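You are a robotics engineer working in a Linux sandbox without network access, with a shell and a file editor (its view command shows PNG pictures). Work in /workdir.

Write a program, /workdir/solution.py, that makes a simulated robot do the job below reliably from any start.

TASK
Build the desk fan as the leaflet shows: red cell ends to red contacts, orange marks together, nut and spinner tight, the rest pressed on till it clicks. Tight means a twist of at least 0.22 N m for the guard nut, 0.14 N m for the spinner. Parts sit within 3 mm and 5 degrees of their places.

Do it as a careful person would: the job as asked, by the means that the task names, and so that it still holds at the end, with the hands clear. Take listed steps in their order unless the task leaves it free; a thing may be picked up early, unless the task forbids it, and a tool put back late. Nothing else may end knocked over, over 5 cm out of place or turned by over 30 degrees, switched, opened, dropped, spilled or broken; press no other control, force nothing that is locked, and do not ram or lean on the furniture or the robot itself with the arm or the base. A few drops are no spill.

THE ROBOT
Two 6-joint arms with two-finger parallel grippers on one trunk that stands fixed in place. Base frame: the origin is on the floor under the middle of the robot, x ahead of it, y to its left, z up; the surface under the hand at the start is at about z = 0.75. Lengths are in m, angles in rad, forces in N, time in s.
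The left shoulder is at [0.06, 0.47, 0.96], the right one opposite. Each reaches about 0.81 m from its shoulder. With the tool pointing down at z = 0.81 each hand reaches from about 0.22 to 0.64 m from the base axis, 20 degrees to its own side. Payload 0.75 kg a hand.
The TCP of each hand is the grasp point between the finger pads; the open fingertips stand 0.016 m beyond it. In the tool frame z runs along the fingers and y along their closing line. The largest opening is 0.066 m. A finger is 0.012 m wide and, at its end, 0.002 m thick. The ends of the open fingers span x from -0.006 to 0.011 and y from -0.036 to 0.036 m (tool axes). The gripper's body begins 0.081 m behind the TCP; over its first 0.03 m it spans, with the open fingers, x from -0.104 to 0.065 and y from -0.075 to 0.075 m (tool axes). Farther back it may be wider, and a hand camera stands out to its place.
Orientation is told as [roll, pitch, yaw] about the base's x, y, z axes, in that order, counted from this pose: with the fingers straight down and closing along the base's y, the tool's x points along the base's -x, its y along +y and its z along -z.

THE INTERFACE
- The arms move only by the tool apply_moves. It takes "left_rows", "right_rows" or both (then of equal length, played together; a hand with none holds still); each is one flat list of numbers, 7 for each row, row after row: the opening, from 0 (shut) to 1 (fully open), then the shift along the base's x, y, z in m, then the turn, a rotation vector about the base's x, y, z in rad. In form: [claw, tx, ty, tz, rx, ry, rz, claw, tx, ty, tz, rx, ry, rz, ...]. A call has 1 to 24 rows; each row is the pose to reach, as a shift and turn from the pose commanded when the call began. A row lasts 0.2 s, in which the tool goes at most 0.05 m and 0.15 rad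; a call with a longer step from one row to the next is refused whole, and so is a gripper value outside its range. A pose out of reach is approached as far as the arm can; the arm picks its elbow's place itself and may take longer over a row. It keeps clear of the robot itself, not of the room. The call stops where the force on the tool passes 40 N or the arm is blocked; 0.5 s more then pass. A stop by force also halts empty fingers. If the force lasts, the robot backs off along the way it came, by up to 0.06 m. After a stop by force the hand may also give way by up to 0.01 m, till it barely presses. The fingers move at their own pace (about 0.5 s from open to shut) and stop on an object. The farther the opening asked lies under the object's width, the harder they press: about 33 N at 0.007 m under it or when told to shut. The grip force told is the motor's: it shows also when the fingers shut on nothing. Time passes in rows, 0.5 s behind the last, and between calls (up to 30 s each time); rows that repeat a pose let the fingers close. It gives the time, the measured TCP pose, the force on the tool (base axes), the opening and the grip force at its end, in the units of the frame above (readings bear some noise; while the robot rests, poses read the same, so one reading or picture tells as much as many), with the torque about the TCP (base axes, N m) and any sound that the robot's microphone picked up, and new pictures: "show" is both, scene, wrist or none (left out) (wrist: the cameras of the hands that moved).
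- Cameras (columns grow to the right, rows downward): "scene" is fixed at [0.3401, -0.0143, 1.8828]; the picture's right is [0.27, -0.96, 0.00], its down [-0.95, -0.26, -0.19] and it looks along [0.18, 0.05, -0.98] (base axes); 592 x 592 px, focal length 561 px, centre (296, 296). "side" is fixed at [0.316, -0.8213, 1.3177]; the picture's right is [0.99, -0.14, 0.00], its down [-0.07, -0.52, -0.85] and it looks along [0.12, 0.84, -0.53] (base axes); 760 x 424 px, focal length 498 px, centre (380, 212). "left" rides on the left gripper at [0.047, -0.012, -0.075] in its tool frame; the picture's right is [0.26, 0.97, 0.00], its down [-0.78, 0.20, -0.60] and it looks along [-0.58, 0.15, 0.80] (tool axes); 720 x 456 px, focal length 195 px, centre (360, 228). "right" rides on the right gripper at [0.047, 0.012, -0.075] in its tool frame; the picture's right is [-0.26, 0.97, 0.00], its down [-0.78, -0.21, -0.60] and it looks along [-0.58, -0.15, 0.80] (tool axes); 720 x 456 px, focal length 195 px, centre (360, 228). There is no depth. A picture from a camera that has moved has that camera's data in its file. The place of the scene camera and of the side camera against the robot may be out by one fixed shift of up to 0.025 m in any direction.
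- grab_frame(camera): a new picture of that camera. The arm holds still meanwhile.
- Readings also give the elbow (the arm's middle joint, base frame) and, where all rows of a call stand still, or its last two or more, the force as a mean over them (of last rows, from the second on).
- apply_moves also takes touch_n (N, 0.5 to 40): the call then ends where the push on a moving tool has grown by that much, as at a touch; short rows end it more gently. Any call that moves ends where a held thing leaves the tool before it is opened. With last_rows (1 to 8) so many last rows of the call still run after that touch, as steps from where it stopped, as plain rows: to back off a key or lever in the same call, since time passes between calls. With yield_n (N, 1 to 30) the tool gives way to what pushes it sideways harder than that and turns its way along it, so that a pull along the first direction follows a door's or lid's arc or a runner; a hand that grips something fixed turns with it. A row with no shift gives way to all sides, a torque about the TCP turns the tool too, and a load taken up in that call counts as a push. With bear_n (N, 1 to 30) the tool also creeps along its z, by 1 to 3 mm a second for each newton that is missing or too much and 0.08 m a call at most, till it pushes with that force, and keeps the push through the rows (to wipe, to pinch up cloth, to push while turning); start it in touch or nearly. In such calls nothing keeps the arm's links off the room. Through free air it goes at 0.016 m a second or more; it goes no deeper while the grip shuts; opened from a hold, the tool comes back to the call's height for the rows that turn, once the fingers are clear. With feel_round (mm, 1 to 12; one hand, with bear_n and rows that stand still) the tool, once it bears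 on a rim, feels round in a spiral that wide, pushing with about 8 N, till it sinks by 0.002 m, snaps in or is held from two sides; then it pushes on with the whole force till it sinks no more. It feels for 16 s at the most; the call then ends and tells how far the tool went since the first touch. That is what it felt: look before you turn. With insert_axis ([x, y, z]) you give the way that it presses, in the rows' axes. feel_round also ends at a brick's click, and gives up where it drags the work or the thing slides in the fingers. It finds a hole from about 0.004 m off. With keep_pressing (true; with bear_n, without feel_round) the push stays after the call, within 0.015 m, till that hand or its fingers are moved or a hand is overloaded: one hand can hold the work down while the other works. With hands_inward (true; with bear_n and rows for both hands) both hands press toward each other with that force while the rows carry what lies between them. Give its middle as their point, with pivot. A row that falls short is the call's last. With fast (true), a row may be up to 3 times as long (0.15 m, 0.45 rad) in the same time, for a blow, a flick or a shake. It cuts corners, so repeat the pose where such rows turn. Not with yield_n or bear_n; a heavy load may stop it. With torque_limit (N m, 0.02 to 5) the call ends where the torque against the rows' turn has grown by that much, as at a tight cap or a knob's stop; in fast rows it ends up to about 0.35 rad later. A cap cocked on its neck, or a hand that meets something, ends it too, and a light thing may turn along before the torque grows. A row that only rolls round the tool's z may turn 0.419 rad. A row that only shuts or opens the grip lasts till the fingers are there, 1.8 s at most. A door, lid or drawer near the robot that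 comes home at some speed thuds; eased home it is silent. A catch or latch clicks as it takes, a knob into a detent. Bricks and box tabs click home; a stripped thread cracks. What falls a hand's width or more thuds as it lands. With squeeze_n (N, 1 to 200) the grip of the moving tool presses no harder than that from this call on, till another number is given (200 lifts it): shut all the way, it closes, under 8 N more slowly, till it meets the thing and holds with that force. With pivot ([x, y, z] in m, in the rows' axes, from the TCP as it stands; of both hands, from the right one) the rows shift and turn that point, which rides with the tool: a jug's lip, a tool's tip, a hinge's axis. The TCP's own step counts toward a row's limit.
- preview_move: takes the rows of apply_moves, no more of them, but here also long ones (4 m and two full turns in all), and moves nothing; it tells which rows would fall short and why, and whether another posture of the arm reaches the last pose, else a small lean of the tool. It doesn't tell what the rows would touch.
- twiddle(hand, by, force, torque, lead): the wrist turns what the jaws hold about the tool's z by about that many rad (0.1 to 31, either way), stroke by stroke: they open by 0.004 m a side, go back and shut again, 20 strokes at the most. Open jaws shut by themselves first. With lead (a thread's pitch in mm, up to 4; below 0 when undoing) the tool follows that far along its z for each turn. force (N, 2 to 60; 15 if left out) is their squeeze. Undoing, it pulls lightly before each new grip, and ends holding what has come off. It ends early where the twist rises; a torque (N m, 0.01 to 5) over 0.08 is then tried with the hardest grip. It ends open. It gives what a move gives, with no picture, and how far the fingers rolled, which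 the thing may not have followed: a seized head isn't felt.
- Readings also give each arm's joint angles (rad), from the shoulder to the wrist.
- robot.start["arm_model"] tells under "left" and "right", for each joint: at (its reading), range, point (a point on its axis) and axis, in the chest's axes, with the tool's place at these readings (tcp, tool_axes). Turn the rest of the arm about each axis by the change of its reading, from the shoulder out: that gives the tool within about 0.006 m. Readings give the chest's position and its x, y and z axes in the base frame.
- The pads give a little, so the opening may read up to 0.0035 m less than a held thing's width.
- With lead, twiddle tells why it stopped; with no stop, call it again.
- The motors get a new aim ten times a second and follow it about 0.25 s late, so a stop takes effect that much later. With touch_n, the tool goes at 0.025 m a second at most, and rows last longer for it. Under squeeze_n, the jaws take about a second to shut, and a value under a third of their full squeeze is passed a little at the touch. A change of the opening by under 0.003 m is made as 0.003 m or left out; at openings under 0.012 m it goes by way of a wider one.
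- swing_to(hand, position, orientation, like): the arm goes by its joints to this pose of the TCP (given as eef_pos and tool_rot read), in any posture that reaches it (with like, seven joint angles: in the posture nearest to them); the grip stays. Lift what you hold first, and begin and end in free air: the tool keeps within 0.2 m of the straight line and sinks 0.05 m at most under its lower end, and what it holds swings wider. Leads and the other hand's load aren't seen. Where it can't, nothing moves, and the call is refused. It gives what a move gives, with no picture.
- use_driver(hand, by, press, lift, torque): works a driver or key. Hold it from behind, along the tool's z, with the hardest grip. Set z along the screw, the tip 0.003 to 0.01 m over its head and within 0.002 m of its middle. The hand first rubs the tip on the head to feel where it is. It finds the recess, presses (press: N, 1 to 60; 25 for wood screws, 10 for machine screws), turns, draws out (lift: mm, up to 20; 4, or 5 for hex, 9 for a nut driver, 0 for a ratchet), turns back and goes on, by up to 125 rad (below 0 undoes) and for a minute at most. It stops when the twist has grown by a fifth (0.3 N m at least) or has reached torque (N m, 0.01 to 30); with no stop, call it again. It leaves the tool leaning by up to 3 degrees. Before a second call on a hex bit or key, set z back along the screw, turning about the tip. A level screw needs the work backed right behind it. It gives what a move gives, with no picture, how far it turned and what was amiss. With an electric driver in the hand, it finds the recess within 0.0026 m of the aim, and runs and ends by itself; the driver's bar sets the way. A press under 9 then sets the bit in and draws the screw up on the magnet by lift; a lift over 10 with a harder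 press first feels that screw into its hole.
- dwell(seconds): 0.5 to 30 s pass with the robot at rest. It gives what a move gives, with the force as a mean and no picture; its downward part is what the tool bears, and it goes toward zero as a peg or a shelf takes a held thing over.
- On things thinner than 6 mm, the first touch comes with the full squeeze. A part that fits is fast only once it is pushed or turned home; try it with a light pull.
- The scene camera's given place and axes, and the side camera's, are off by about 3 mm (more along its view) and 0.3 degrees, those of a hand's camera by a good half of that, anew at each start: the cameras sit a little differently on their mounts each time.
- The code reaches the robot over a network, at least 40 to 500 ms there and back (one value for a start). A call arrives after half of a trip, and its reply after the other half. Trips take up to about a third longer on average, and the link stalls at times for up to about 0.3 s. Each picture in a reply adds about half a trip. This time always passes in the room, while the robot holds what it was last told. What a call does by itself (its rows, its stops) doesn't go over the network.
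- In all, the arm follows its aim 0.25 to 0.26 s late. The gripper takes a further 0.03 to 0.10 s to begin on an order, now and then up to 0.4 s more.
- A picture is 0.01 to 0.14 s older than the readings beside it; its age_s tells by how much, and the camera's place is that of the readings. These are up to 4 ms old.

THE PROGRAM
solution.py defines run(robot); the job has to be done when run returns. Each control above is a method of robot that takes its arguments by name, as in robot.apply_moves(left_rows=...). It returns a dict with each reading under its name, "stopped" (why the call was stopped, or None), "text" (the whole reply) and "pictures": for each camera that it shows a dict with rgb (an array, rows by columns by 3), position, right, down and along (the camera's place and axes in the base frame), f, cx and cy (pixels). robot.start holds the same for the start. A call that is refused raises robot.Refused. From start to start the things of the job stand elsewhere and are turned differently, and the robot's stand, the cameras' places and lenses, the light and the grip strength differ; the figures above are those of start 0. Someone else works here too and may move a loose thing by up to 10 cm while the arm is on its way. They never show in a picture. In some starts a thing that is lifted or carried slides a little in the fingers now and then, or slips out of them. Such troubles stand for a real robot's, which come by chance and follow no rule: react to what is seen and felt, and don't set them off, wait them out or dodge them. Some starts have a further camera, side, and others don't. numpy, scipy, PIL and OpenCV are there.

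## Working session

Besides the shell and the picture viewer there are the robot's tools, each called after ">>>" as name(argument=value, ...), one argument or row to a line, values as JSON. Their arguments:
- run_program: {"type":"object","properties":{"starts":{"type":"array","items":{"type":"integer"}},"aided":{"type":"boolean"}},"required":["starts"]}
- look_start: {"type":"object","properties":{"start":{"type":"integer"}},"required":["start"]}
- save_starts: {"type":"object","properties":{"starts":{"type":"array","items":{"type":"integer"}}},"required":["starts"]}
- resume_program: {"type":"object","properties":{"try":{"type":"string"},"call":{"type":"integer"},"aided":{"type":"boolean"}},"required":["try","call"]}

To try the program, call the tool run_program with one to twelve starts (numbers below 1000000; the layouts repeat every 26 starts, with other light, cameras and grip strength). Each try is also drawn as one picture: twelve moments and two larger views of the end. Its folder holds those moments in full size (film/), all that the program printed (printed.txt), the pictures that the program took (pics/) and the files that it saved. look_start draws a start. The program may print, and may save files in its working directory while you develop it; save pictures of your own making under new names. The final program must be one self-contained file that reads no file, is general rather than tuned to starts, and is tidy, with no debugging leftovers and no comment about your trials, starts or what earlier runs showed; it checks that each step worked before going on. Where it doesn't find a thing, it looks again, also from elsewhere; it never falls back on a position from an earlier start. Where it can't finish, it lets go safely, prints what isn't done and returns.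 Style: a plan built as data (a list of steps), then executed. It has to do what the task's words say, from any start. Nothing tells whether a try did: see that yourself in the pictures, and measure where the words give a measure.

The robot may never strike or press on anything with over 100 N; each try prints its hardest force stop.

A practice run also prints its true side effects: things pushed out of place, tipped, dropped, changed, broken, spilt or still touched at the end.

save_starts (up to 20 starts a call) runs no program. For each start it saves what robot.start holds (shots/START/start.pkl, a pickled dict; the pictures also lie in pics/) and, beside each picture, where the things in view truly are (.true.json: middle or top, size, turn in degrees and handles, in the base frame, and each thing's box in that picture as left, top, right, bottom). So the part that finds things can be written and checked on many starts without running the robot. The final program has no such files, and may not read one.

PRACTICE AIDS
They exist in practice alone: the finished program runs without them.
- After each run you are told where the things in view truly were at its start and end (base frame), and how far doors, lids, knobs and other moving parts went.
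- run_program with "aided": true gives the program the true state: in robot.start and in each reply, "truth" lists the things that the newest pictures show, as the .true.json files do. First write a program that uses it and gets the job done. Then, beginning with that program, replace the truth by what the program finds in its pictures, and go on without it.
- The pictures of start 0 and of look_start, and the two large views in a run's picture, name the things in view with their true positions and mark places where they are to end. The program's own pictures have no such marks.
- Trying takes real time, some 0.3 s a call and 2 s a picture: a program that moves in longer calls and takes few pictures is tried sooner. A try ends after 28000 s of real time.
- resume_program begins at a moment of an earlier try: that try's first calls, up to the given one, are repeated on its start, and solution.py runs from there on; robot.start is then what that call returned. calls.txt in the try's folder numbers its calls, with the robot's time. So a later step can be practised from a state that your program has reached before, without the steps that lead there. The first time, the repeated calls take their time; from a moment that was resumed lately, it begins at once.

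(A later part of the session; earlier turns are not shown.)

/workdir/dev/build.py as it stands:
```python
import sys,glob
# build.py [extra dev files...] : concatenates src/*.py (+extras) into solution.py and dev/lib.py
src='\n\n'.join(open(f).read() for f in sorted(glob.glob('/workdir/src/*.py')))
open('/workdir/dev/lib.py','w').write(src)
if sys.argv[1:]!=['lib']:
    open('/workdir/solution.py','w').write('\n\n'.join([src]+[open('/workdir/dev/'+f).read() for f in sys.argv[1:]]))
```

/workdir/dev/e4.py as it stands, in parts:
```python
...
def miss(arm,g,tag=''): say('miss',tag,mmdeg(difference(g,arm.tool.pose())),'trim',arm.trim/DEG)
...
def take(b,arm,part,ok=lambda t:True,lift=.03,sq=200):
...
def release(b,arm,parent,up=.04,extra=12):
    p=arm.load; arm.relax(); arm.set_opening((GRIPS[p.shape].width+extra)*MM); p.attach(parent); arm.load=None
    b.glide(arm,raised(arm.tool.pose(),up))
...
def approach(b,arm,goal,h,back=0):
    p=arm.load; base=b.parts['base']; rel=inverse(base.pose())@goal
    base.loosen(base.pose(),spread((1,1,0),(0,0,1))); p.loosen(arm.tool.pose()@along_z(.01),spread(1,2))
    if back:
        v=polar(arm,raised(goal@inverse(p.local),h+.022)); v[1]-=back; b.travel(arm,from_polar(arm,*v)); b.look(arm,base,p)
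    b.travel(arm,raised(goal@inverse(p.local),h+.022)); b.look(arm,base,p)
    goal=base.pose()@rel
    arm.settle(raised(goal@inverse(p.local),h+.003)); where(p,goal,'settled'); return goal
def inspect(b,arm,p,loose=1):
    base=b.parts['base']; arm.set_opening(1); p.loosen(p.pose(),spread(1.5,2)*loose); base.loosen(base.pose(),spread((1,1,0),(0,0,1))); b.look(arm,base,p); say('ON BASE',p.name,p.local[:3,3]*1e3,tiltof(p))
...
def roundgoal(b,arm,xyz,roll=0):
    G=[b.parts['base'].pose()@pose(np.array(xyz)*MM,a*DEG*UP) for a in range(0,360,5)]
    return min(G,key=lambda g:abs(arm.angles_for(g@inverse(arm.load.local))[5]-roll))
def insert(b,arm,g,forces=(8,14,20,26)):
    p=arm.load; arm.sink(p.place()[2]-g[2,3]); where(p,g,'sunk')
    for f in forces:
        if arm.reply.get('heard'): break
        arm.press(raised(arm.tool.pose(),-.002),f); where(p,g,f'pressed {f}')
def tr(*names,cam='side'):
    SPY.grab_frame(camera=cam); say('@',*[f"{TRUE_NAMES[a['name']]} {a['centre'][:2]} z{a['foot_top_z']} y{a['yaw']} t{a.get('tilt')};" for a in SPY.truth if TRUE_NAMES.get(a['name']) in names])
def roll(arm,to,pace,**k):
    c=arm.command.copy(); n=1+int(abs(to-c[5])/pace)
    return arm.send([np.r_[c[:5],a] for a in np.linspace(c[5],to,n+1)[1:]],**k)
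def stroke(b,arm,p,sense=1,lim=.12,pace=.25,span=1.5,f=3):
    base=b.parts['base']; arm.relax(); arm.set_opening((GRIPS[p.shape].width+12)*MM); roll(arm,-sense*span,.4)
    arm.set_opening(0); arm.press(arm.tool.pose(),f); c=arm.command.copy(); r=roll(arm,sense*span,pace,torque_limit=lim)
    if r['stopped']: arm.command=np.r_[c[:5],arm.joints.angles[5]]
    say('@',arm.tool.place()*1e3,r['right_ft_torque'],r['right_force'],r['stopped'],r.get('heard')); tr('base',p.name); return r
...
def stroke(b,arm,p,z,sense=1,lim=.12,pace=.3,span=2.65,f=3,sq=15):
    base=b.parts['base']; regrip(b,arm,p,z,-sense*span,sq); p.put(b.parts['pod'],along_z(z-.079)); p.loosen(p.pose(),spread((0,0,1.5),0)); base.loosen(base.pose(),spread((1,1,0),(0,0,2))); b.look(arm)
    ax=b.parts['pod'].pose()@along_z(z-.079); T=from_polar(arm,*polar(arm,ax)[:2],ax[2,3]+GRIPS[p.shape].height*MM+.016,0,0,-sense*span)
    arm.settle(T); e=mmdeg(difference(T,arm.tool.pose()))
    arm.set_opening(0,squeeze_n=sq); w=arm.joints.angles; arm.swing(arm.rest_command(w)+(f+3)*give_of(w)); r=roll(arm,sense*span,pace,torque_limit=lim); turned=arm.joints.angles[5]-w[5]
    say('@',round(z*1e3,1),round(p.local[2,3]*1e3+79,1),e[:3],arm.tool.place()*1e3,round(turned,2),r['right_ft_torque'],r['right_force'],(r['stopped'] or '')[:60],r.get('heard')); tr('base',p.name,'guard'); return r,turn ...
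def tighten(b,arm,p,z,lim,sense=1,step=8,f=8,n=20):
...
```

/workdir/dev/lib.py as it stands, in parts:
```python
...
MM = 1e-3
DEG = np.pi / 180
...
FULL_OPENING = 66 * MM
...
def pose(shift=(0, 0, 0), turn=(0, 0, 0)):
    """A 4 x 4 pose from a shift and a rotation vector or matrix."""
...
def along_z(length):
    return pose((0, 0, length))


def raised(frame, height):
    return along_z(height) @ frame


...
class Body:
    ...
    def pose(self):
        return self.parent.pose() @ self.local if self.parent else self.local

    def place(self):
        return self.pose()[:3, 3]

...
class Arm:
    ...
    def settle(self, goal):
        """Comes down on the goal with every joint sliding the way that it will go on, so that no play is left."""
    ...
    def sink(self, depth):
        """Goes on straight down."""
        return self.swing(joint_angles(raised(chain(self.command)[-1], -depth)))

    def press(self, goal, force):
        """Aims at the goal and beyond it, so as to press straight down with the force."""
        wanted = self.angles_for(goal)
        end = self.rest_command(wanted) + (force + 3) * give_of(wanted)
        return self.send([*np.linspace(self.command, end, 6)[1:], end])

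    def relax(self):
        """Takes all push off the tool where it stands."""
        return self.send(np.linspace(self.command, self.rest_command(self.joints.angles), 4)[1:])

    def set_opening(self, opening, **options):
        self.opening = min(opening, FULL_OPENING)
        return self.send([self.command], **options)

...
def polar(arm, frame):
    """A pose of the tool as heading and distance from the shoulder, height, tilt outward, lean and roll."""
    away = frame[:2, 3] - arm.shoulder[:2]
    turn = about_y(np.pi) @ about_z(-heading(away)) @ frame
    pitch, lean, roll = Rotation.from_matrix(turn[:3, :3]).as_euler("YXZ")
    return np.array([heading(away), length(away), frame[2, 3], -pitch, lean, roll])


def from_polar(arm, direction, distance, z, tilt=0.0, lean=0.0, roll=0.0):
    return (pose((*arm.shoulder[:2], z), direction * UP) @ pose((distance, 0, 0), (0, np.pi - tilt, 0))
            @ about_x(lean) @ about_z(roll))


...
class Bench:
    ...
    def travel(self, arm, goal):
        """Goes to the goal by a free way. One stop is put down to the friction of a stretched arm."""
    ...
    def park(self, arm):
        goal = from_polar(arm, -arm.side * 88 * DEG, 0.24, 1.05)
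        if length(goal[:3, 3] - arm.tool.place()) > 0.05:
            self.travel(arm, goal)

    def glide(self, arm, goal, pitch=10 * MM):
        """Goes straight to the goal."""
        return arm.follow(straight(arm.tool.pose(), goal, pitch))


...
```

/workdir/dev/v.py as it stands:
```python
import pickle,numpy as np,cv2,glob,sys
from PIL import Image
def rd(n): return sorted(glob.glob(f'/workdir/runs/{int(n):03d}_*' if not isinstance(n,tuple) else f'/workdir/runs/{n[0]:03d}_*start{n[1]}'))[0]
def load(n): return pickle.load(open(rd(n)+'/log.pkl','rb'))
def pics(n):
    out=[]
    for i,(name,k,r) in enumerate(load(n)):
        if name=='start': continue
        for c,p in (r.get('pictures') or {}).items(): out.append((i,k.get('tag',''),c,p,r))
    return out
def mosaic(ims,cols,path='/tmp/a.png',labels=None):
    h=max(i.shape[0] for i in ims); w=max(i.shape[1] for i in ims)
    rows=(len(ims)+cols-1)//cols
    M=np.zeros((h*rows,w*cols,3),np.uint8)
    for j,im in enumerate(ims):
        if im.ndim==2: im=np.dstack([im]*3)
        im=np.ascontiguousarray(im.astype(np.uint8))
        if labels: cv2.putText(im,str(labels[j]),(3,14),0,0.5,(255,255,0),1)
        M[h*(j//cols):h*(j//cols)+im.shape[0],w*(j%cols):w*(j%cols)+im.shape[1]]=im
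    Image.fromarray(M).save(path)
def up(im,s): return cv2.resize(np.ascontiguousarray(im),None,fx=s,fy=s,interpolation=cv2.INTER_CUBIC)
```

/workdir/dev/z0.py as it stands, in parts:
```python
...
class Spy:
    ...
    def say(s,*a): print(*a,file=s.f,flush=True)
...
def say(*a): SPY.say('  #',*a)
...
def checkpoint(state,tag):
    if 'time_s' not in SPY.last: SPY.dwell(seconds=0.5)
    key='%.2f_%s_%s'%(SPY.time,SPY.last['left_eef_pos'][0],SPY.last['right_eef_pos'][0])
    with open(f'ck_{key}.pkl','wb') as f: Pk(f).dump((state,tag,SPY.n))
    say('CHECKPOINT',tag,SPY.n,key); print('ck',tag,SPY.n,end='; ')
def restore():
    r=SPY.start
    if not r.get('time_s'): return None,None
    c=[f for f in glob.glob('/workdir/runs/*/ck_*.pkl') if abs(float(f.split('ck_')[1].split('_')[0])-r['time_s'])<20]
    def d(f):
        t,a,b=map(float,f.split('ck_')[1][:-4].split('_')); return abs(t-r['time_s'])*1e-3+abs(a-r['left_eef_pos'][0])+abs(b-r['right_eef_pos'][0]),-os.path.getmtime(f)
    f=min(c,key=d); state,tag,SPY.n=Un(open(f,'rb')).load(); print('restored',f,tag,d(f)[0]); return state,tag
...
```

View /tmp/a.png

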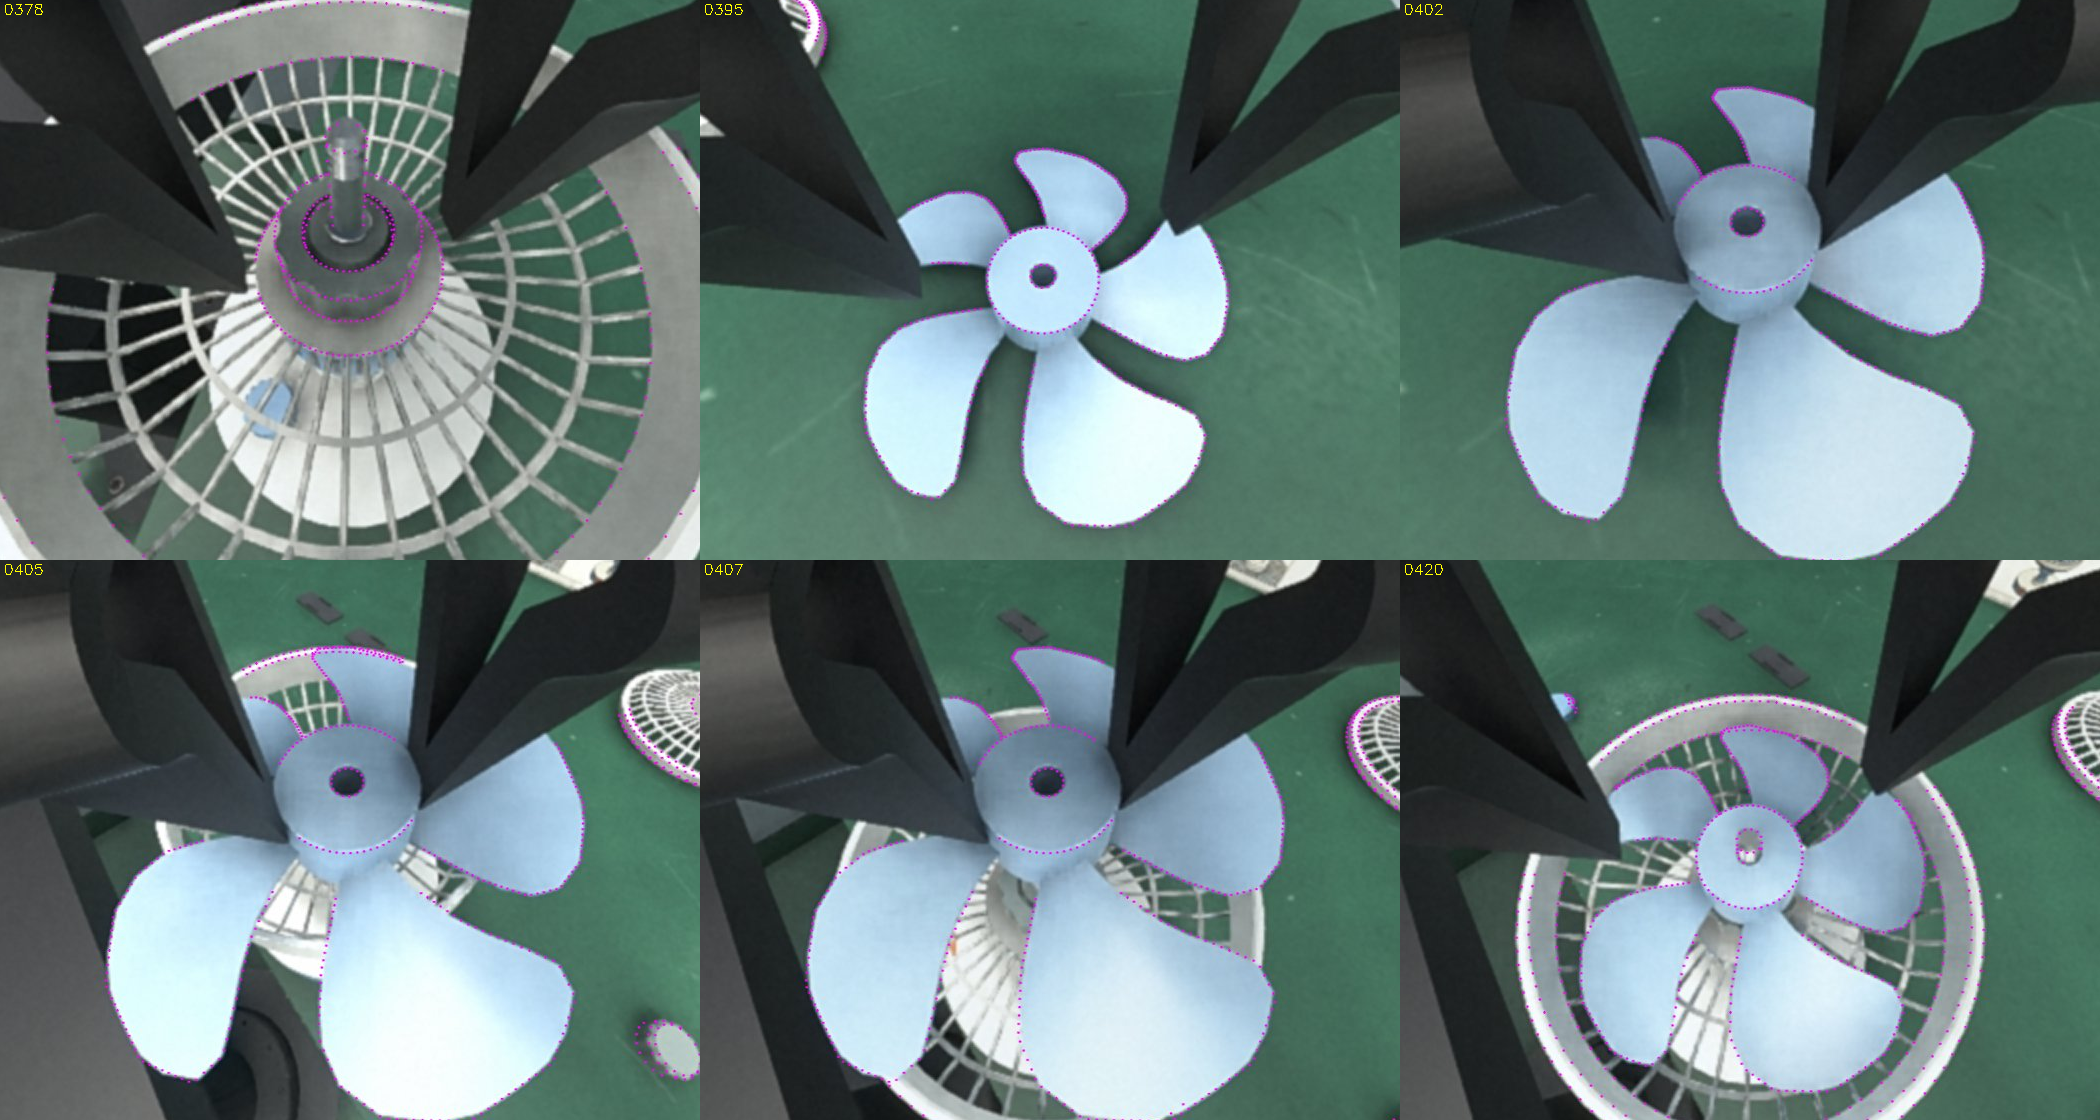

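```bash
cd /workdir && ls pics runs/033_start0 runs/033_start0/pics | head -70; ls /tmp/*.png
```

```text
pics:

runs/033_start0:
b0378.pkl
b0395.pkl
b0402.pkl
b0405.pkl
b0407.pkl
b0420.pkl
calls.txt
ck_810.60_0.0671_0.3181.pkl
ck_827.70_0.0671_0.3185.pkl
film
film.png
log.txt
pics
printed.txt
solution.py
v0378.jpg
v0395.jpg
v0402.jpg
v0405.jpg
v0407.jpg
v0420.jpg

runs/033_start0/pics:
438_right.json
438_right.png
444_side.json
444_side.png
448_side.json
448_side.png
449_side.json
449_side.png
452_side.json
452_side.png
455_right.json
455_right.png
462_right.json
462_right.png
466_right.json
466_right.png
468_right.json
468_right.png
476_side.json
476_side.png
481_right.json
481_right.png
482_side.json
482_side.png
/tmp/a.png
/tmp/m0.png
/tmp/m12.png
/tmp/m6.png
```

```bash
cd /workdir && cat > dev/e5.py <<'E'
def main(robot):
    b,tag=restore(); L,R=b.arms; P=b.parts; base=P['base']; p=P['spinner']; arm=R
    take(b,R,p); g=approach(b,R,roundgoal(b,R,(0,0,168)),.013); checkpoint(b,'spinner over')
    insert(b,R,raised(g,.003),(3,)); tr('base','spinner','propeller'); checkpoint(b,'spinner on')
    for to in (-1.3,-2.6,-1.3,0,1.3,2.6):
        r=roll(R,to,.3); say('@',r['right_ft_torque'],r['right_force'],r.get('heard')); tr('base','spinner','propeller')
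E
python dev/build.py z0.py e4.py e5.py; ls runs/033_start0/film; tail -5 runs/033_start0/calls.txt | cut -c1-150
```

```text
00_755s.png
01_755s.png
02_755s.png
03_800s.png
04_800s.png
05_800s.png
06_800s.png
07_800s.png
08_800s.png
09_828s.png
10_828s.png
11_828s.png
418 823.6 s apply_moves
419 824.9 s apply_moves
420 825.4 s grab_frame
421 826.1 s grab_frame
422 827.7 s dwell
```

>>> resume_program(
  try="033_start0",
  call=422,
  aided=true,
)

```text
start 0: the program ran to its end; ended at 873 s after 30 calls; force stops 0; side effects: df spinner is still touched; picture: runs/034_start0/film.png
truly, at the start (base frame, m): desk fan base middle [0.564, 0.05, 0.763], turned -90.0 degrees; deep guard middle [0.651, 0.242, 0.772], turned -178.0 degrees; propeller middle [0.572, -0.34, 0.761], turned 130.0 degrees; battery cell middle [0.441, 0.104, 0.759], turned 8.0 degrees; battery cell middle [0.462, 0.491, 0.759], turned 132.0 degrees; base lid middle [0.722, 0.431, 0.763], turned -112.0 degrees; speed wheel middle [0.421, 0.296, 0.759], turned 41.0 degrees; column middle [0.459, -0.015, 0.793], turned 161.0 degrees; motor pod middle [0.467, -0.091, 0.8], turned -134.0 degrees; guard nut middle [0.381, -0.283, 0.758], turned 36.0 degrees; spinner middle [0.399, -0.211, 0.758], turned -51.0 degrees; domed guard middle [0.678, -0.115, 0.771], turned -88.0 degrees; hub cap middle [0.298, 0.277, 0.759], turned -157.0 degrees; cell rest middle [0.513, 0.19, 0.754], turned -90.0 degrees; cell rest middle [0.513, 0.295, 0.754], turned -90.0 degrees
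truly, at the end (base frame, m): desk fan base middle [0.301, -0.001, 0.766], turned -11.0 degrees; deep guard middle [0.302, -0.005, 0.898], turned -71.0 degrees; propeller middle [0.305, -0.005, 0.91], turned -77.0 degrees; base lid middle [0.302, -0.002, 0.786], turned -11.0 degrees; speed wheel middle [0.347, -0.009, 0.792], turned 65.0 degrees; column middle [0.302, -0.001, 0.801], turned -91.0 degrees; motor pod middle [0.302, -0.005, 0.882], turned -15.0 degrees; guard nut middle [0.302, -0.005, 0.887], turned 136.0 degrees; spinner middle [0.303, -0.007, 0.937], turned 165.0 degrees; domed guard middle [0.678, -0.115, 0.771], turned -88.0 degrees; hub cap middle [0.298, 0.277, 0.759], turned -157.0 degrees; cell rest middle [0.513, 0.19, 0.754], turned -90.0 degrees; cell rest middle [0.513, 0.295, 0.754], turned -90.0 degrees
restored /workdir/runs/033_start0/ck_827.70_0.0671_0.3185.pkl prop 9.999999999998899e-05
ck spinner over 436; ck spinner on 440;
```

```bash
cd /workdir; dev/S; dev/M -
```

```text
  # TAKE spinner right 0.0 [ 37.3 426.3 769.5   0.    0.   -1.7]
  #   vs truth spinner[ 0.3 -0.2  0. ] [0.399, -0.211, 0.758] z[0.75, 0.766] y-51.0 t0
  # miss closed [-0.8 -1.1 -1.2 -0.4  0.1 -0. ] trim [ 0.1  0.  -0.  -0.   0.2  0.1]
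  #   vs truth spinner[ 1.4  0.  -1.5] [0.4, -0.211, 0.789] z[0.781, 0.797] y-51.0 t0
  #   vs truth base[ 0.4  0.5 -0. ] spinner[ 1.6  1.1 -2.1] [0.309, -0.004, 0.763] z[0.75, 0.776] y-125.0 t0 [0.308, -0.005, 0.962] z[0.954, 0.971] y-25.0 t1
  # AT settled spinner [-1.1  0.3 14.8 -0.3  0.2  0.1]
  # CHECKPOINT spinner over 436 852.10_0.0671_0.3162
  # AT sunk spinner [ 0.2  0.9  3.9  0.1 -0.  -0.1]
  # AT pressed 3 spinner [ 0.2  1.1  3.8  0.1 -0.  -0.1]
  # @ base [0.309, -0.004] z[0.75, 0.776] y-124.0 t0; propeller [0.309, -0.007] z[0.895, 0.919] y170.0 t0; spinner [0.31, -0.005] z[0.927, 0.943] y-25.0 t0;
  # CHECKPOINT spinner on 440 857.50_0.0671_0.3174
  # @ [-0.15, 0.36, -0.34] [8.2, 16.4, 8.6] None
  # @ base [0.304, -0.005] z[0.75, 0.776] y-61.0 t0; propeller [0.307, -0.006] z[0.895, 0.92] y-126.0 t1; spinner [0.305, -0.004] z[0.927, 0.943] y41.0 t0;
  # @ [-0.28, 0.12, -0.33] [-1.9, -1.4, 0.6] None
  # @ base [0.302, -0.011] z[0.75, 0.776] y-2.0 t0; propeller [0.304, -0.009] z[0.895, 0.92] y-68.0 t1; spinner [0.302, -0.009] z[0.927, 0.943] y101.0 t0;
  # @ [-0.06, -0.31, 0.05] [-0.6, -0.8, 1.0] None
  # @ base [0.302, -0.005] z[0.75, 0.777] y-7.0 t0; propeller [0.305, -0.003] z[0.896, 0.919] y-73.0 t0; spinner [0.303, -0.004] z[0.927, 0.943] y28.0 t0;
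  # @ [-0.35, -0.09, -0.02] [5.0, 14.0, 6.9] None
  # @ base [0.302, 0.0] z[0.75, 0.778] y-11.0 t1; propeller [0.307, 0.001] z[0.896, 0.921] y-77.0 t1; spinner [0.305, 0.001] z[0.928, 0.944] y-46.0 t1;
  # @ [-0.12, 0.08, 0.05] [-3.0, -1.9, 1.7] None
  # @ base [0.302, 0.0] z[0.749, 0.782] y-12.0 t2; propeller [0.308, -0.003] z[0.896, 0.923] y-78.0 t2; spinner [0.306, -0.004] z[0.928, 0.945] y-120.0 t2;
  # @ [-0.33, 0.08, 0.01] [5.3, 13.1, 6.0] None
  # @ base [0.301, -0.001] z[0.749, 0.782] y-11.0 t2; propeller [0.305, -0.005] z[0.895, 0.924] y-77.0 t2; spinner [0.303, -0.007] z[0.928, 0.946] y165.0 t3;
```

```bash
cd /workdir && cat > /tmp/f.py <<'E'
import glob,cv2,numpy as np
out=[]
for f in glob.glob('runs/00[0-9]*/pics/*.png')+glob.glob('shots/*/pics/*side.png'):
    im=cv2.imread(f).astype(int); m=(im[...,2]>170)&(im[...,2]-im[...,0]>10)&(im[...,2]-im[...,0]<45)
    out.append((m.sum(),f))
print(sorted(out)[::-1][:6])
E
python /tmp/f.py
```

```text
[(np.int64(49634), 'runs/004_start8/pics/078_left.png'), (np.int64(39388), 'runs/004_start8/pics/095_left.png'), (np.int64(39201), 'runs/004_start8/pics/082_left.png'), (np.int64(37908), 'shots/10/pics/000_side.png'), (np.int64(30039), 'runs/009_start0/pics/000_scene.png'), (np.int64(30039), 'runs/007_start0/pics/000_scene.png')]
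```

View /tmp/a.png

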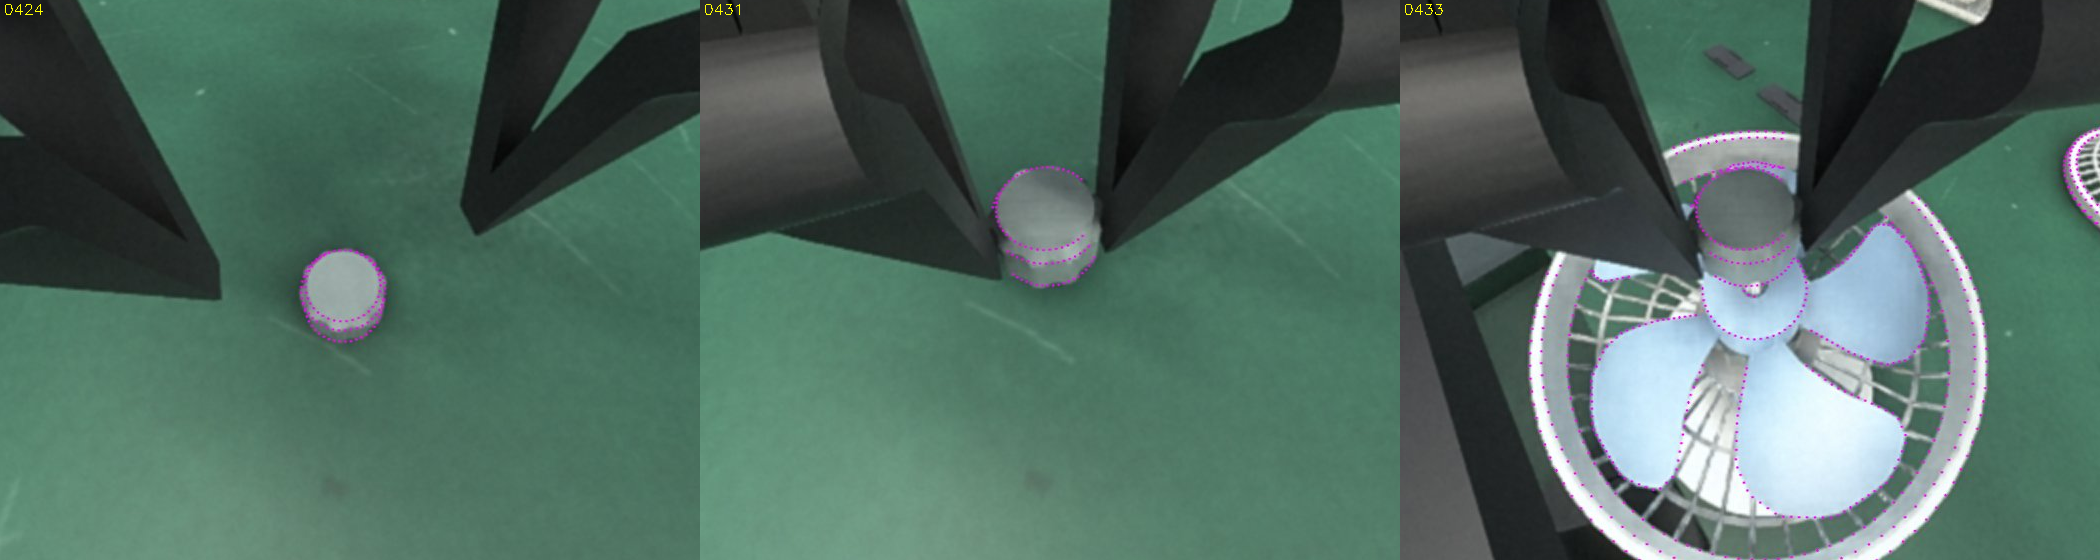

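```bash
cd /workdir && cat > /tmp/f.py <<'E'
import sys; sys.path.insert(0,'dev')
from v import *
a=np.array(Image.open('runs/004_start8/pics/078_left.png').convert('RGB'))[::-1,::-1]
mosaic([up(a,2)],1)
E
python /tmp/f.py
```

```text
(no output)
```

View /tmp/a.png

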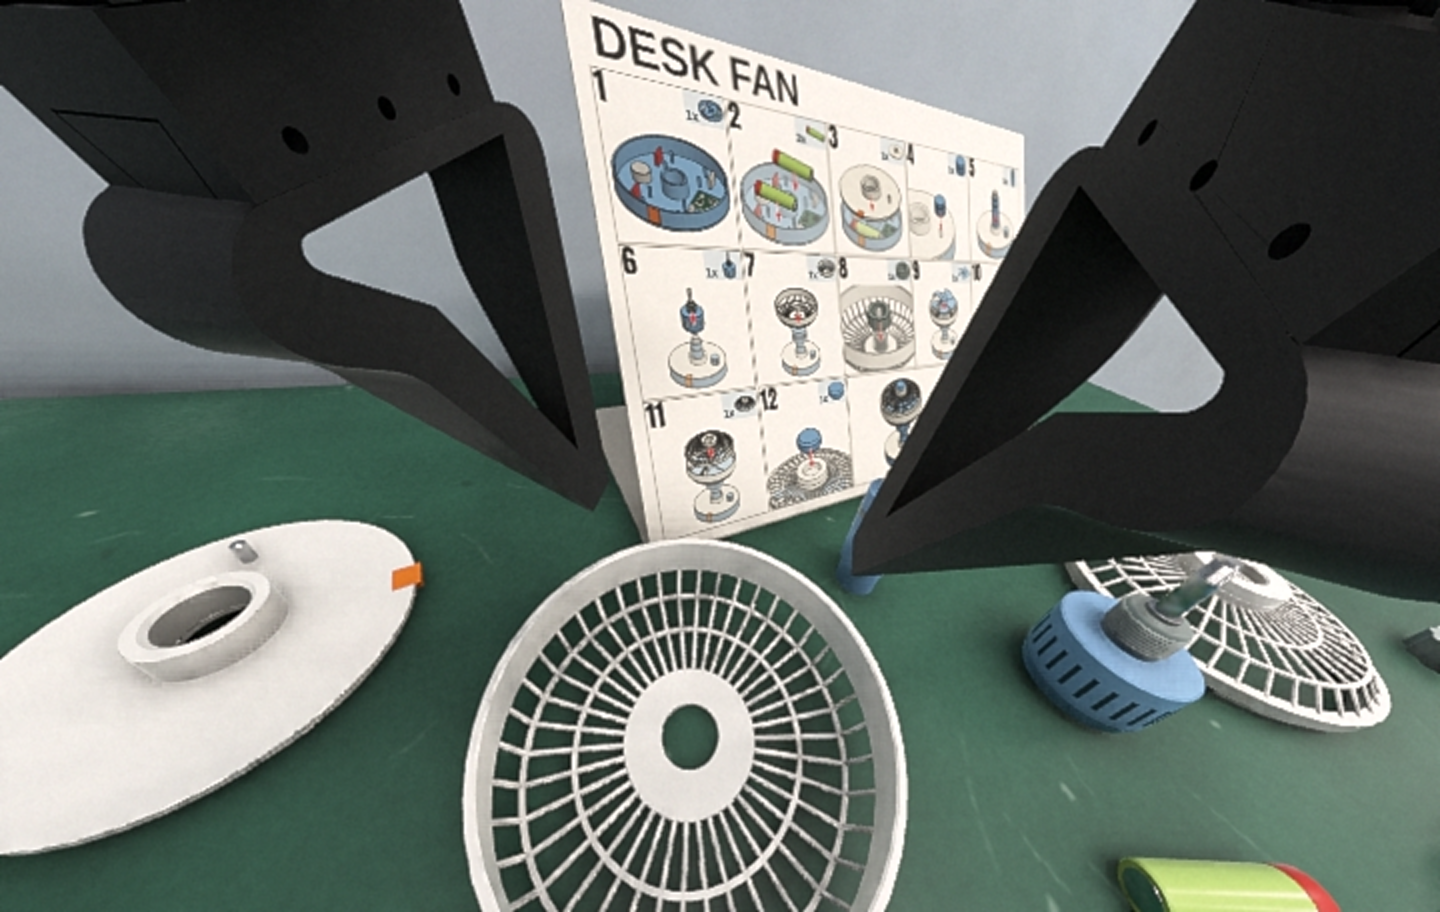

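```bash
cd /workdir && cat > dev/e5.py <<'E'
def main(robot):
    b,tag=restore(); L,R=b.arms; P=b.parts; base=P['base']; p=P['spinner']; R.load=None; z=.177; R.relax()
    for i in range(12):
        r,t=stroke(b,R,p,z,pace=.4,f=2); z=max(.168,p.local[2,3]+.079-t/6.283*1.25e-3)
        if r['stopped']: break
    checkpoint(b,'spinner snug')
    tighten(b,R,p,z,.9,step=6,n=14)
E
python dev/build.py z0.py e4.py e5.py
```

```text
(no output)
```

>>> resume_program(
  try="034_start0",
  call=440,
  aided=true,
)

```text
start 0: the program ran to its end; ended at 1044 s after 113 calls; force stops 0; side effects: none; picture: runs/035_start0/film.png
truly, at the start (base frame, m): desk fan base middle [0.564, 0.05, 0.763], turned -90.0 degrees; deep guard middle [0.651, 0.242, 0.772], turned -178.0 degrees; propeller middle [0.572, -0.34, 0.761], turned 130.0 degrees; battery cell middle [0.441, 0.104, 0.759], turned 8.0 degrees; battery cell middle [0.462, 0.491, 0.759], turned 132.0 degrees; base lid middle [0.722, 0.431, 0.763], turned -112.0 degrees; speed wheel middle [0.421, 0.296, 0.759], turned 41.0 degrees; column middle [0.459, -0.015, 0.793], turned 161.0 degrees; motor pod middle [0.467, -0.091, 0.8], turned -134.0 degrees; guard nut middle [0.381, -0.283, 0.758], turned 36.0 degrees; spinner middle [0.399, -0.211, 0.758], turned -51.0 degrees; domed guard middle [0.678, -0.115, 0.771], turned -88.0 degrees; hub cap middle [0.298, 0.277, 0.759], turned -157.0 degrees; cell rest middle [0.513, 0.19, 0.754], turned -90.0 degrees; cell rest middle [0.513, 0.295, 0.754], turned -90.0 degrees
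truly, at the end (base frame, m): desk fan base middle [0.308, -0.013, 0.763], turned -175.0 degrees; deep guard middle [0.308, -0.015, 0.895], turned 125.0 degrees; propeller middle [0.306, -0.015, 0.907], turned 122.0 degrees; base lid middle [0.308, -0.013, 0.783], turned -175.0 degrees; speed wheel middle [0.262, -0.018, 0.79], turned -99.0 degrees; column middle [0.308, -0.014, 0.798], turned 104.0 degrees; motor pod middle [0.308, -0.014, 0.88], turned -180.0 degrees; guard nut middle [0.308, -0.014, 0.884], turned -28.0 degrees; spinner middle [0.308, -0.014, 0.928], turned -92.0 degrees; domed guard middle [0.678, -0.115, 0.771], turned -88.0 degrees; hub cap middle [0.298, 0.277, 0.759], turned -157.0 degrees; cell rest middle [0.513, 0.19, 0.754], turned -90.0 degrees; cell rest middle [0.513, 0.295, 0.754], turned -90.0 degrees
restored /workdir/runs/034_start0/ck_857.50_0.0671_0.3174.pkl spinner on 9.999999999998899e-05
ck spinner snug 522;
```

```bash
cd /workdir; dev/S | sed 's/guard \[[^;]*;//'
```

```text
  # @ 177.0 177.3 [-0.   0.2  2.2] [307.9  -6.4 942.5] 5.25 [0.37, -0.14, 0.04] [-2.2, -5.1, 0.3]  None
  # @ base [0.308, -0.007] z[0.75, 0.776] y-125.0 t0;  spinner [0.308, -0.008] z[0.926, 0.942] y30.0 t0;
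  # @ 176.3 176.1 [ 0.1 -0.   2.2] [308.6  -8.5 945. ] 5.24 [0.07, -0.12, 0.07] [0.2, 2.3, 1.8]  None
  # @ base [0.308, -0.009] z[0.75, 0.776] y-127.0 t0;  spinner [0.309, -0.01] z[0.925, 0.941] y90.0 t0;
  # @ 175.0 174.9 [-0.  -0.4  4.2] [308.6  -9.2 946.5] 5.25 [0.33, -0.19, 0.05] [-5.2, -9.8, -2.8]  None
  # @ base [0.308, -0.009] z[0.75, 0.778] y-127.0 t1;  spinner [0.309, -0.012] z[0.925, 0.941] y149.0 t1;
  # @ 173.9 173.9 [-0.2 -0.1  4. ] [308.4  -9.3 944.3] 5.25 [-0.25, 0.18, 0.06] [3.9, 7.2, 2.1]  None
  # @ base [0.308, -0.009] z[0.75, 0.776] y-128.0 t0;  spinner [0.309, -0.01] z[0.923, 0.939] y-151.0 t0;
  # @ 172.8 172.8 [ 0.5 -0.4  3. ] [309.1  -9.2 943.2] 5.25 [-0.16, 0.18, 0.05] [8.0, 14.8, 8.1]  None
  # @ base [0.309, -0.01] z[0.75, 0.776] y-129.0 t0;  spinner [0.31, -0.011] z[0.922, 0.938] y-92.0 t0;
  # @ 171.8 172.0 [ 0.  -0.   4.1] [309.6  -9.9 943.3] 5.25 [0.37, -0.06, 0.01] [-2.3, -3.9, -2.8]  None
  # @ base [0.31, -0.01] z[0.75, 0.777] y-130.0 t0;  spinner [0.31, -0.012] z[0.921, 0.938] y-33.0 t0;
  # @ 170.9 170.6 [ 0.1 -0.2  1.3] [310.3 -10.2 938.4] 5.25 [-0.01, -0.13, 0.05] [4.3, 7.0, 4.3]  None
  # @ base [0.31, -0.01] z[0.75, 0.776] y-130.0 t0;  spinner [0.311, -0.011] z[0.92, 0.936] y26.0 t0;
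520 t=1006.7  r=(14,[0.0,0.0,0.0,0.0,-0.9,3.6,58.3]) torque_limit=0.12 -> p=[319.0, -20.6, 938.4] F=[-2.3, -5.1, -1.9] Mz=-0.15 w=27.0 g=11.8 {'stopped': 'stopped in row 5 (right hand): the torque grew by the amount aske
  # @ 169.5 169.5 [ 0.7 -0.5  3.3] [311.  -11.9 941.2] 1.3 [-0.03, 0.05, -0.15] [-2.3, -5.1, -1.9] stopped in row 5 (right hand): the torque grew by the amount None
  # @ base [0.31, -0.011] z[0.75, 0.776] y-153.0 t0;  spinner [0.31, -0.012] z[0.92, 0.936] y-53.0 t0;
  # CHECKPOINT spinner snug 522 1008.70_0.0671_0.3191
  # @ base [0.31, -0.011] z[0.75, 0.776] y-153.0 t0; spinner [0.311, -0.011] z[0.92, 0.936] y-53.0 t0;
  # @ 0 1.72 [0.32, -0.29, 0.24] None None None [310.5 -10.9 943.6]
  # @ 1 1.74 [0.24, -0.14, 0.25] None None None [310.5 -11.1 943.5]
  # @ 2 1.6 [-0.2, 0.31, 0.27] None None None [310.3 -11.4 943.3]
  # @ base [0.31, -0.011] z[0.75, 0.776] y-153.0 t0; spinner [0.31, -0.011] z[0.92, 0.936] y-67.0 t0;
  # @ 3 2.3 [0.29, 0.03, 0.41] None None None [309.9 -11.7 943.2]
  # @ 4 2.97 [0.0, 0.13, 0.51] None None None [310.  -11.8 943. ]
  # @ 5 3.02 [0.23, -0.04, 0.51] None None None [309.9 -11.8 943. ]
  # @ base [0.31, -0.011] z[0.75, 0.776] y-158.0 t0; spinner [0.31, -0.012] z[0.92, 0.936] y-75.0 t0;
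  # @ 6 2.89 [0.11, -0.05, 0.55] None None None [309.7 -12.  943. ]
  # @ 7 2.78 [-0.04, 0.07, 0.43] None None None [310.  -11.9 943. ]
  # @ 8 2.31 [0.03, 0.01, 0.38] None None None [310.1 -12.  942.9]
  # @ base [0.31, -0.013] z[0.75, 0.776] y-166.0 t0; spinner [0.31, -0.014] z[0.92, 0.936] y-83.0 t0;
  # @ 9 2.87 [0.23, -0.13, 0.52] None None None [309.9 -12.  942.7]
  # @ 10 2.92 [0.29, -0.09, 0.57] None None None [310.2 -11.7 942.6]
  # @ 11 3.4 [0.26, -0.01, 0.59] None None None [309.6 -12.1 942.3]
  # @ base [0.308, -0.013] z[0.75, 0.776] y-175.0 t0; spinner [0.308, -0.014] z[0.92, 0.936] y-92.0 t0;
  # @ 12 2.66 [0.33, -0.03, 0.43] None None None [310.1 -12.  942.2]
  # @ 13 1.98 [0.34, -0.11, 0.28] None None None [310.4 -12.  942. ]
  # @ base [0.308, -0.013] z[0.75, 0.776] y-175.0 t0; spinner [0.308, -0.014] z[0.92, 0.936] y-92.0 t0;
  # @ base [0.308, -0.013] z[0.75, 0.776] y-175.0 t0; spinner [0.308, -0.014] z[0.92, 0.936] y-92.0 t0;
```

```bash
cd /workdir && cat >> dev/e4.py <<'E'
def tamp(b,arm,p,height,opening,forces=(8,14,20,26)):
    ax=p.pose()@along_z(height*MM); T=from_polar(arm,*polar(arm,ax)[:2],ax[2,3],8*DEG,0,0)@pose((-.002,0,-.016)); arm.opening=FULL_OPENING
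    b.travel(arm,raised(T,.025)); inspect(b,arm,p); ax=p.pose()@along_z(height*MM); T=from_polar(arm,*polar(arm,ax)[:2],ax[2,3],8*DEG,0,0)@pose((-.002,0,-.016))
    arm.set_opening(opening*MM); arm.settle(raised(T,.004)); arm.sink(arm.tool.place()[2]-T[2,3]); miss(arm,T,'closed')
    for f in forces:
        if arm.reply.get('heard'): break
        arm.press(raised(arm.tool.pose(),-.002),f); miss(arm,T,f'closed {f}'); tr(p.name)
    arm.relax(); b.glide(arm,raised(T,.03)); inspect(b,arm,p); tr('base',p.name)
E
cat > dev/e5.py <<'E'
def main(robot):
    b,tag=restore(); L,R=b.arms; P=b.parts; base=P['base']; p=P['spinner']
    tighten(b,R,p,.17,.33,step=6,n=14)
    p=P['dome']; take(b,R,p); g=approach(b,R,roundgoal(b,R,(0,0,161)),.008,back=.05); checkpoint(b,'dome over')
    insert(b,R,g,(2,)); tr('base','dome'); release(b,R,base,.03); tr('dome'); checkpoint(b,'dome lies')
    tamp(b,R,p,42,33); checkpoint(b,'dome'); b.park(R)
    p=P['cap']; take(b,L,p,ok=lambda t:polar(L,t)[3]>.1); g=approach(b,L,roundgoal(b,L,(0,0,196)),.008); checkpoint(b,'cap over')
    insert(b,L,g); tr('cap'); release(b,L,base,.03); inspect(b,L,p); tr('cap','dome'); b.park(L)
E
python dev/build.py z0.py e4.py e5.py
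```

```text
(no output)
```

>>> resume_program(
  try="035_start0",
  call=522,
  aided=true,
)

```text
start 0: the program ran to its end; ended at 1157 s after 93 calls; force stops 0; side effects: none; picture: runs/036_start0/film.png
truly, at the start (base frame, m): desk fan base middle [0.564, 0.05, 0.763], turned -90.0 degrees; deep guard middle [0.651, 0.242, 0.772], turned -178.0 degrees; propeller middle [0.572, -0.34, 0.761], turned 130.0 degrees; battery cell middle [0.441, 0.104, 0.759], turned 8.0 degrees; battery cell middle [0.462, 0.491, 0.759], turned 132.0 degrees; base lid middle [0.722, 0.431, 0.763], turned -112.0 degrees; speed wheel middle [0.421, 0.296, 0.759], turned 41.0 degrees; column middle [0.459, -0.015, 0.793], turned 161.0 degrees; motor pod middle [0.467, -0.091, 0.8], turned -134.0 degrees; guard nut middle [0.381, -0.283, 0.758], turned 36.0 degrees; spinner middle [0.399, -0.211, 0.758], turned -51.0 degrees; domed guard middle [0.678, -0.115, 0.771], turned -88.0 degrees; hub cap middle [0.298, 0.277, 0.759], turned -157.0 degrees; cell rest middle [0.513, 0.19, 0.754], turned -90.0 degrees; cell rest middle [0.513, 0.295, 0.754], turned -90.0 degrees
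truly, at the end (base frame, m): desk fan base middle [0.31, -0.011, 0.763], turned -153.0 degrees; deep guard middle [0.311, -0.012, 0.895], turned 147.0 degrees; propeller middle [0.309, -0.014, 0.907], turned 144.0 degrees; base lid middle [0.31, -0.011, 0.783], turned -153.0 degrees; speed wheel middle [0.27, -0.033, 0.79], turned -77.0 degrees; column middle [0.311, -0.012, 0.798], turned 127.0 degrees; motor pod middle [0.311, -0.012, 0.88], turned -158.0 degrees; guard nut middle [0.311, -0.012, 0.884], turned -6.0 degrees; spinner middle [0.311, -0.012, 0.928], turned -70.0 degrees; domed guard middle [0.311, -0.012, 0.933], turned -57.0 degrees; hub cap middle [0.311, -0.012, 0.956], turned 173.0 degrees
restored /workdir/runs/035_start0/ck_1008.70_0.0671_0.3191.pkl spinner snug 9.999999999998899e-05
ck dome over 558; ck dome lies 566; ck dome 586; ck cap over 604;
```

```bash
cd /workdir; dev/S; dev/M -
```

```text
  # @ base [0.31, -0.011] z[0.75, 0.776] y-153.0 t0; spinner [0.311, -0.012] z[0.92, 0.936] y-53.0 t0;
  # @ 0 1.31 [0.36, -0.15, 0.25] None None None [310.9 -11.9 943.4]
  # @ 1 2.18 [0.14, -0.15, 0.29] None None None [310.8 -11.7 943.3]
  # @ 2 1.84 [-0.09, 0.23, 0.29] None None None [310.6 -12.2 943.2]
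  # @ base [0.31, -0.011] z[0.75, 0.776] y-153.0 t0; spinner [0.31, -0.012] z[0.92, 0.936] y-68.0 t0;
  # @ 3 2.55 [-0.17, 0.26, 0.34] None None None [310.8 -11.6 943.1]
  # @ base [0.31, -0.011] z[0.75, 0.776] y-153.0 t0; spinner [0.311, -0.012] z[0.92, 0.936] y-70.0 t0;
  # @ base [0.31, -0.011] z[0.75, 0.776] y-153.0 t0; spinner [0.311, -0.012] z[0.92, 0.936] y-70.0 t0;
  # TAKE dome right 4.67 [ 29.8 705.1 791.9  50.   -1.7  -1.4]
  #   vs truth dome[0.7 0.3 0. ] [0.678, -0.115, 0.771] z[0.75, 0.792] y-88.0 t0
  # miss closed [ 2.6  0.4  5.4  0.4 -0.8 -0. ] trim [-0.1 -0.   0.1  0.2 -0.  -0.1]
  #   vs truth dome[0.6 0.7 0.6] [0.676, -0.117, 0.793] z[0.771, 0.815] y-88.0 t1
  #   vs truth base[0.3 1.8 0. ] dome[0.6 0.8 0.2] [0.31, -0.011, 0.763] z[0.75, 0.776] y-153.0 t0 [0.288, -0.056, 0.96] z[0.939, 0.982] y-59.0 t0
  #   vs truth base[0.3 1.8 0. ] dome[ 0.5  0.3 -0.2] [0.31, -0.011, 0.763] z[0.75, 0.776] y-153.0 t0 [0.313, -0.011, 0.962] z[0.941, 0.983] y-58.0 t0
  # AT settled dome [ 1.1 -0.5 10.6  0.   0.1 -0.1]
  # CHECKPOINT dome over 558 1064.00_0.0671_0.3122
  # AT sunk dome [ 1.3 -0.3  1.9  0.1 -0.1 -0.1]
  # AT pressed 2 dome [ 1.1 -0.5  1.7 -0.  -0.2 -0.2]
  # @ base [0.31, -0.011] z[0.75, 0.776] y-153.0 t0; dome [0.312, -0.011] z[0.912, 0.955] y-57.0 t0;
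  # @ dome [0.311, -0.012] z[0.913, 0.955] y-57.0 t0;
  # CHECKPOINT dome lies 566 1075.40_0.0671_0.3119
  #   vs truth base[0.3 1.8 0. ] dome[ 0.6  0.9 -0.6] [0.31, -0.011, 0.763] z[0.75, 0.776] y-153.0 t0 [0.311, -0.012, 0.934] z[0.913, 0.955] y-57.0 t0
  # ON BASE dome [  0.3   0.8 162.4] 0.2
  # miss closed [-0.  -0.1  1.2  0.  -0.2 -0.3] trim [-0.  -0.6  0.1  0.1  0.   0.1]
  # miss closed 8 [-0.2 -1.2  1.   0.  -0.2 -0.3] trim [-0.  -0.6  0.1  0.1  0.   0.1]
  # @ dome [0.311, -0.012] z[0.912, 0.955] y-57.0 t0;
  # miss closed 14 [-1.1 -2.6  0.4  0.1 -0.2 -0.3] trim [-0.  -0.6  0.1  0.1  0.   0.1]
  # @ dome [0.31, -0.013] z[0.911, 0.956] y-57.0 t1;
579 t=1094.9  r=(6,[33.0,-2.3,-4.0,-11.5,-1.3,0.7,-0.0]) -> p=[318.7, -22.4, 965.9] F=[8.0, 14.3, 30.8] Mz=0.0 w=32.9 g=0.2 {'heard': 'snap'} [5.6s]
  # miss closed 20 [-0.6 -2.5 -0.2  0.2 -0.3 -0.4] trim [-0.  -0.6  0.1  0.1  0.   0.1]
  # @ dome [0.311, -0.013] z[0.911, 0.954] y-57.0 t0;
  #   vs truth base[0.1 1.6 0. ] dome[-0.1  0.  -0.7] [0.31, -0.011, 0.763] z[0.75, 0.776] y-153.0 t0 [0.311, -0.012, 0.933] z[0.912, 0.954] y-57.0 t0
  # ON BASE dome [  1.1   0.6 161.3] 0.1
  # @ base [0.31, -0.011] z[0.75, 0.776] y-153.0 t0; dome [0.311, -0.012] z[0.912, 0.954] y-57.0 t0;
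  # CHECKPOINT dome 586 1103.00_0.0671_0.319
  # TAKE cap left 0.56 [-39.2 304.6 773.8   8.   -0.3  -2.1]
  #   vs truth cap[0.2 0.4 0. ] [0.298, 0.277, 0.759] z[0.75, 0.768] y-157.0 t0
  # miss closed [ 1.4  2.2 -0.4  0.4 -0.3  0.2] trim [-0.  -0.1  0.2 -0.1 -0.   0.1]
  #   vs truth cap[-0.2  0.6  0.5] [0.297, 0.278, 0.79] z[0.781, 0.799] y-158.0 t0
  #   vs truth base[0.2 1.5 0. ] cap[ 0.4 -0.   0.5] [0.31, -0.011, 0.763] z[0.75, 0.776] y-153.0 t0 [0.309, -0.01, 0.982] z[0.973, 0.991] y172.0 t0
  # AT settled cap [ 0.2 -0.2 14.6 -0.2 -0.  -0.1]
  # CHECKPOINT cap over 604 1138.30_0.3069_0.0834
  # AT sunk cap [ 0.1 -1.8  2.1 -0.6 -0.2 -0. ]
606 t=1141.6  l=(6,[0.0,-4.1,2.1,-9.4,1.6,1.0,-0.4]) -> p=[305.8, -21.8, 972.2] F=[7.9, -17.1, 17.5] Mz=0.05 w=32.2 g=33.1 {'heard': 'snap'} [5.8s]
  # AT pressed 8 cap [-0.7 -1.1  1.8 -0.6 -0.2 -0. ]
  # @ cap [0.31, -0.011] z[0.947, 0.966] y172.0 t1;
  #   vs truth base[0.2 2.  0. ] cap[ 0.1  0.4 -0.1] [0.31, -0.011, 0.763] z[0.75, 0.776] y-153.0 t0 [0.311, -0.012, 0.956] z[0.947, 0.965] y173.0 t0
  # ON BASE cap [  1.1   0.7 196.9] 0.6
  # @ dome [0.311, -0.012] z[0.912, 0.954] y-57.0 t0; cap [0.311, -0.012] z[0.947, 0.965] y173.0 t0;
```

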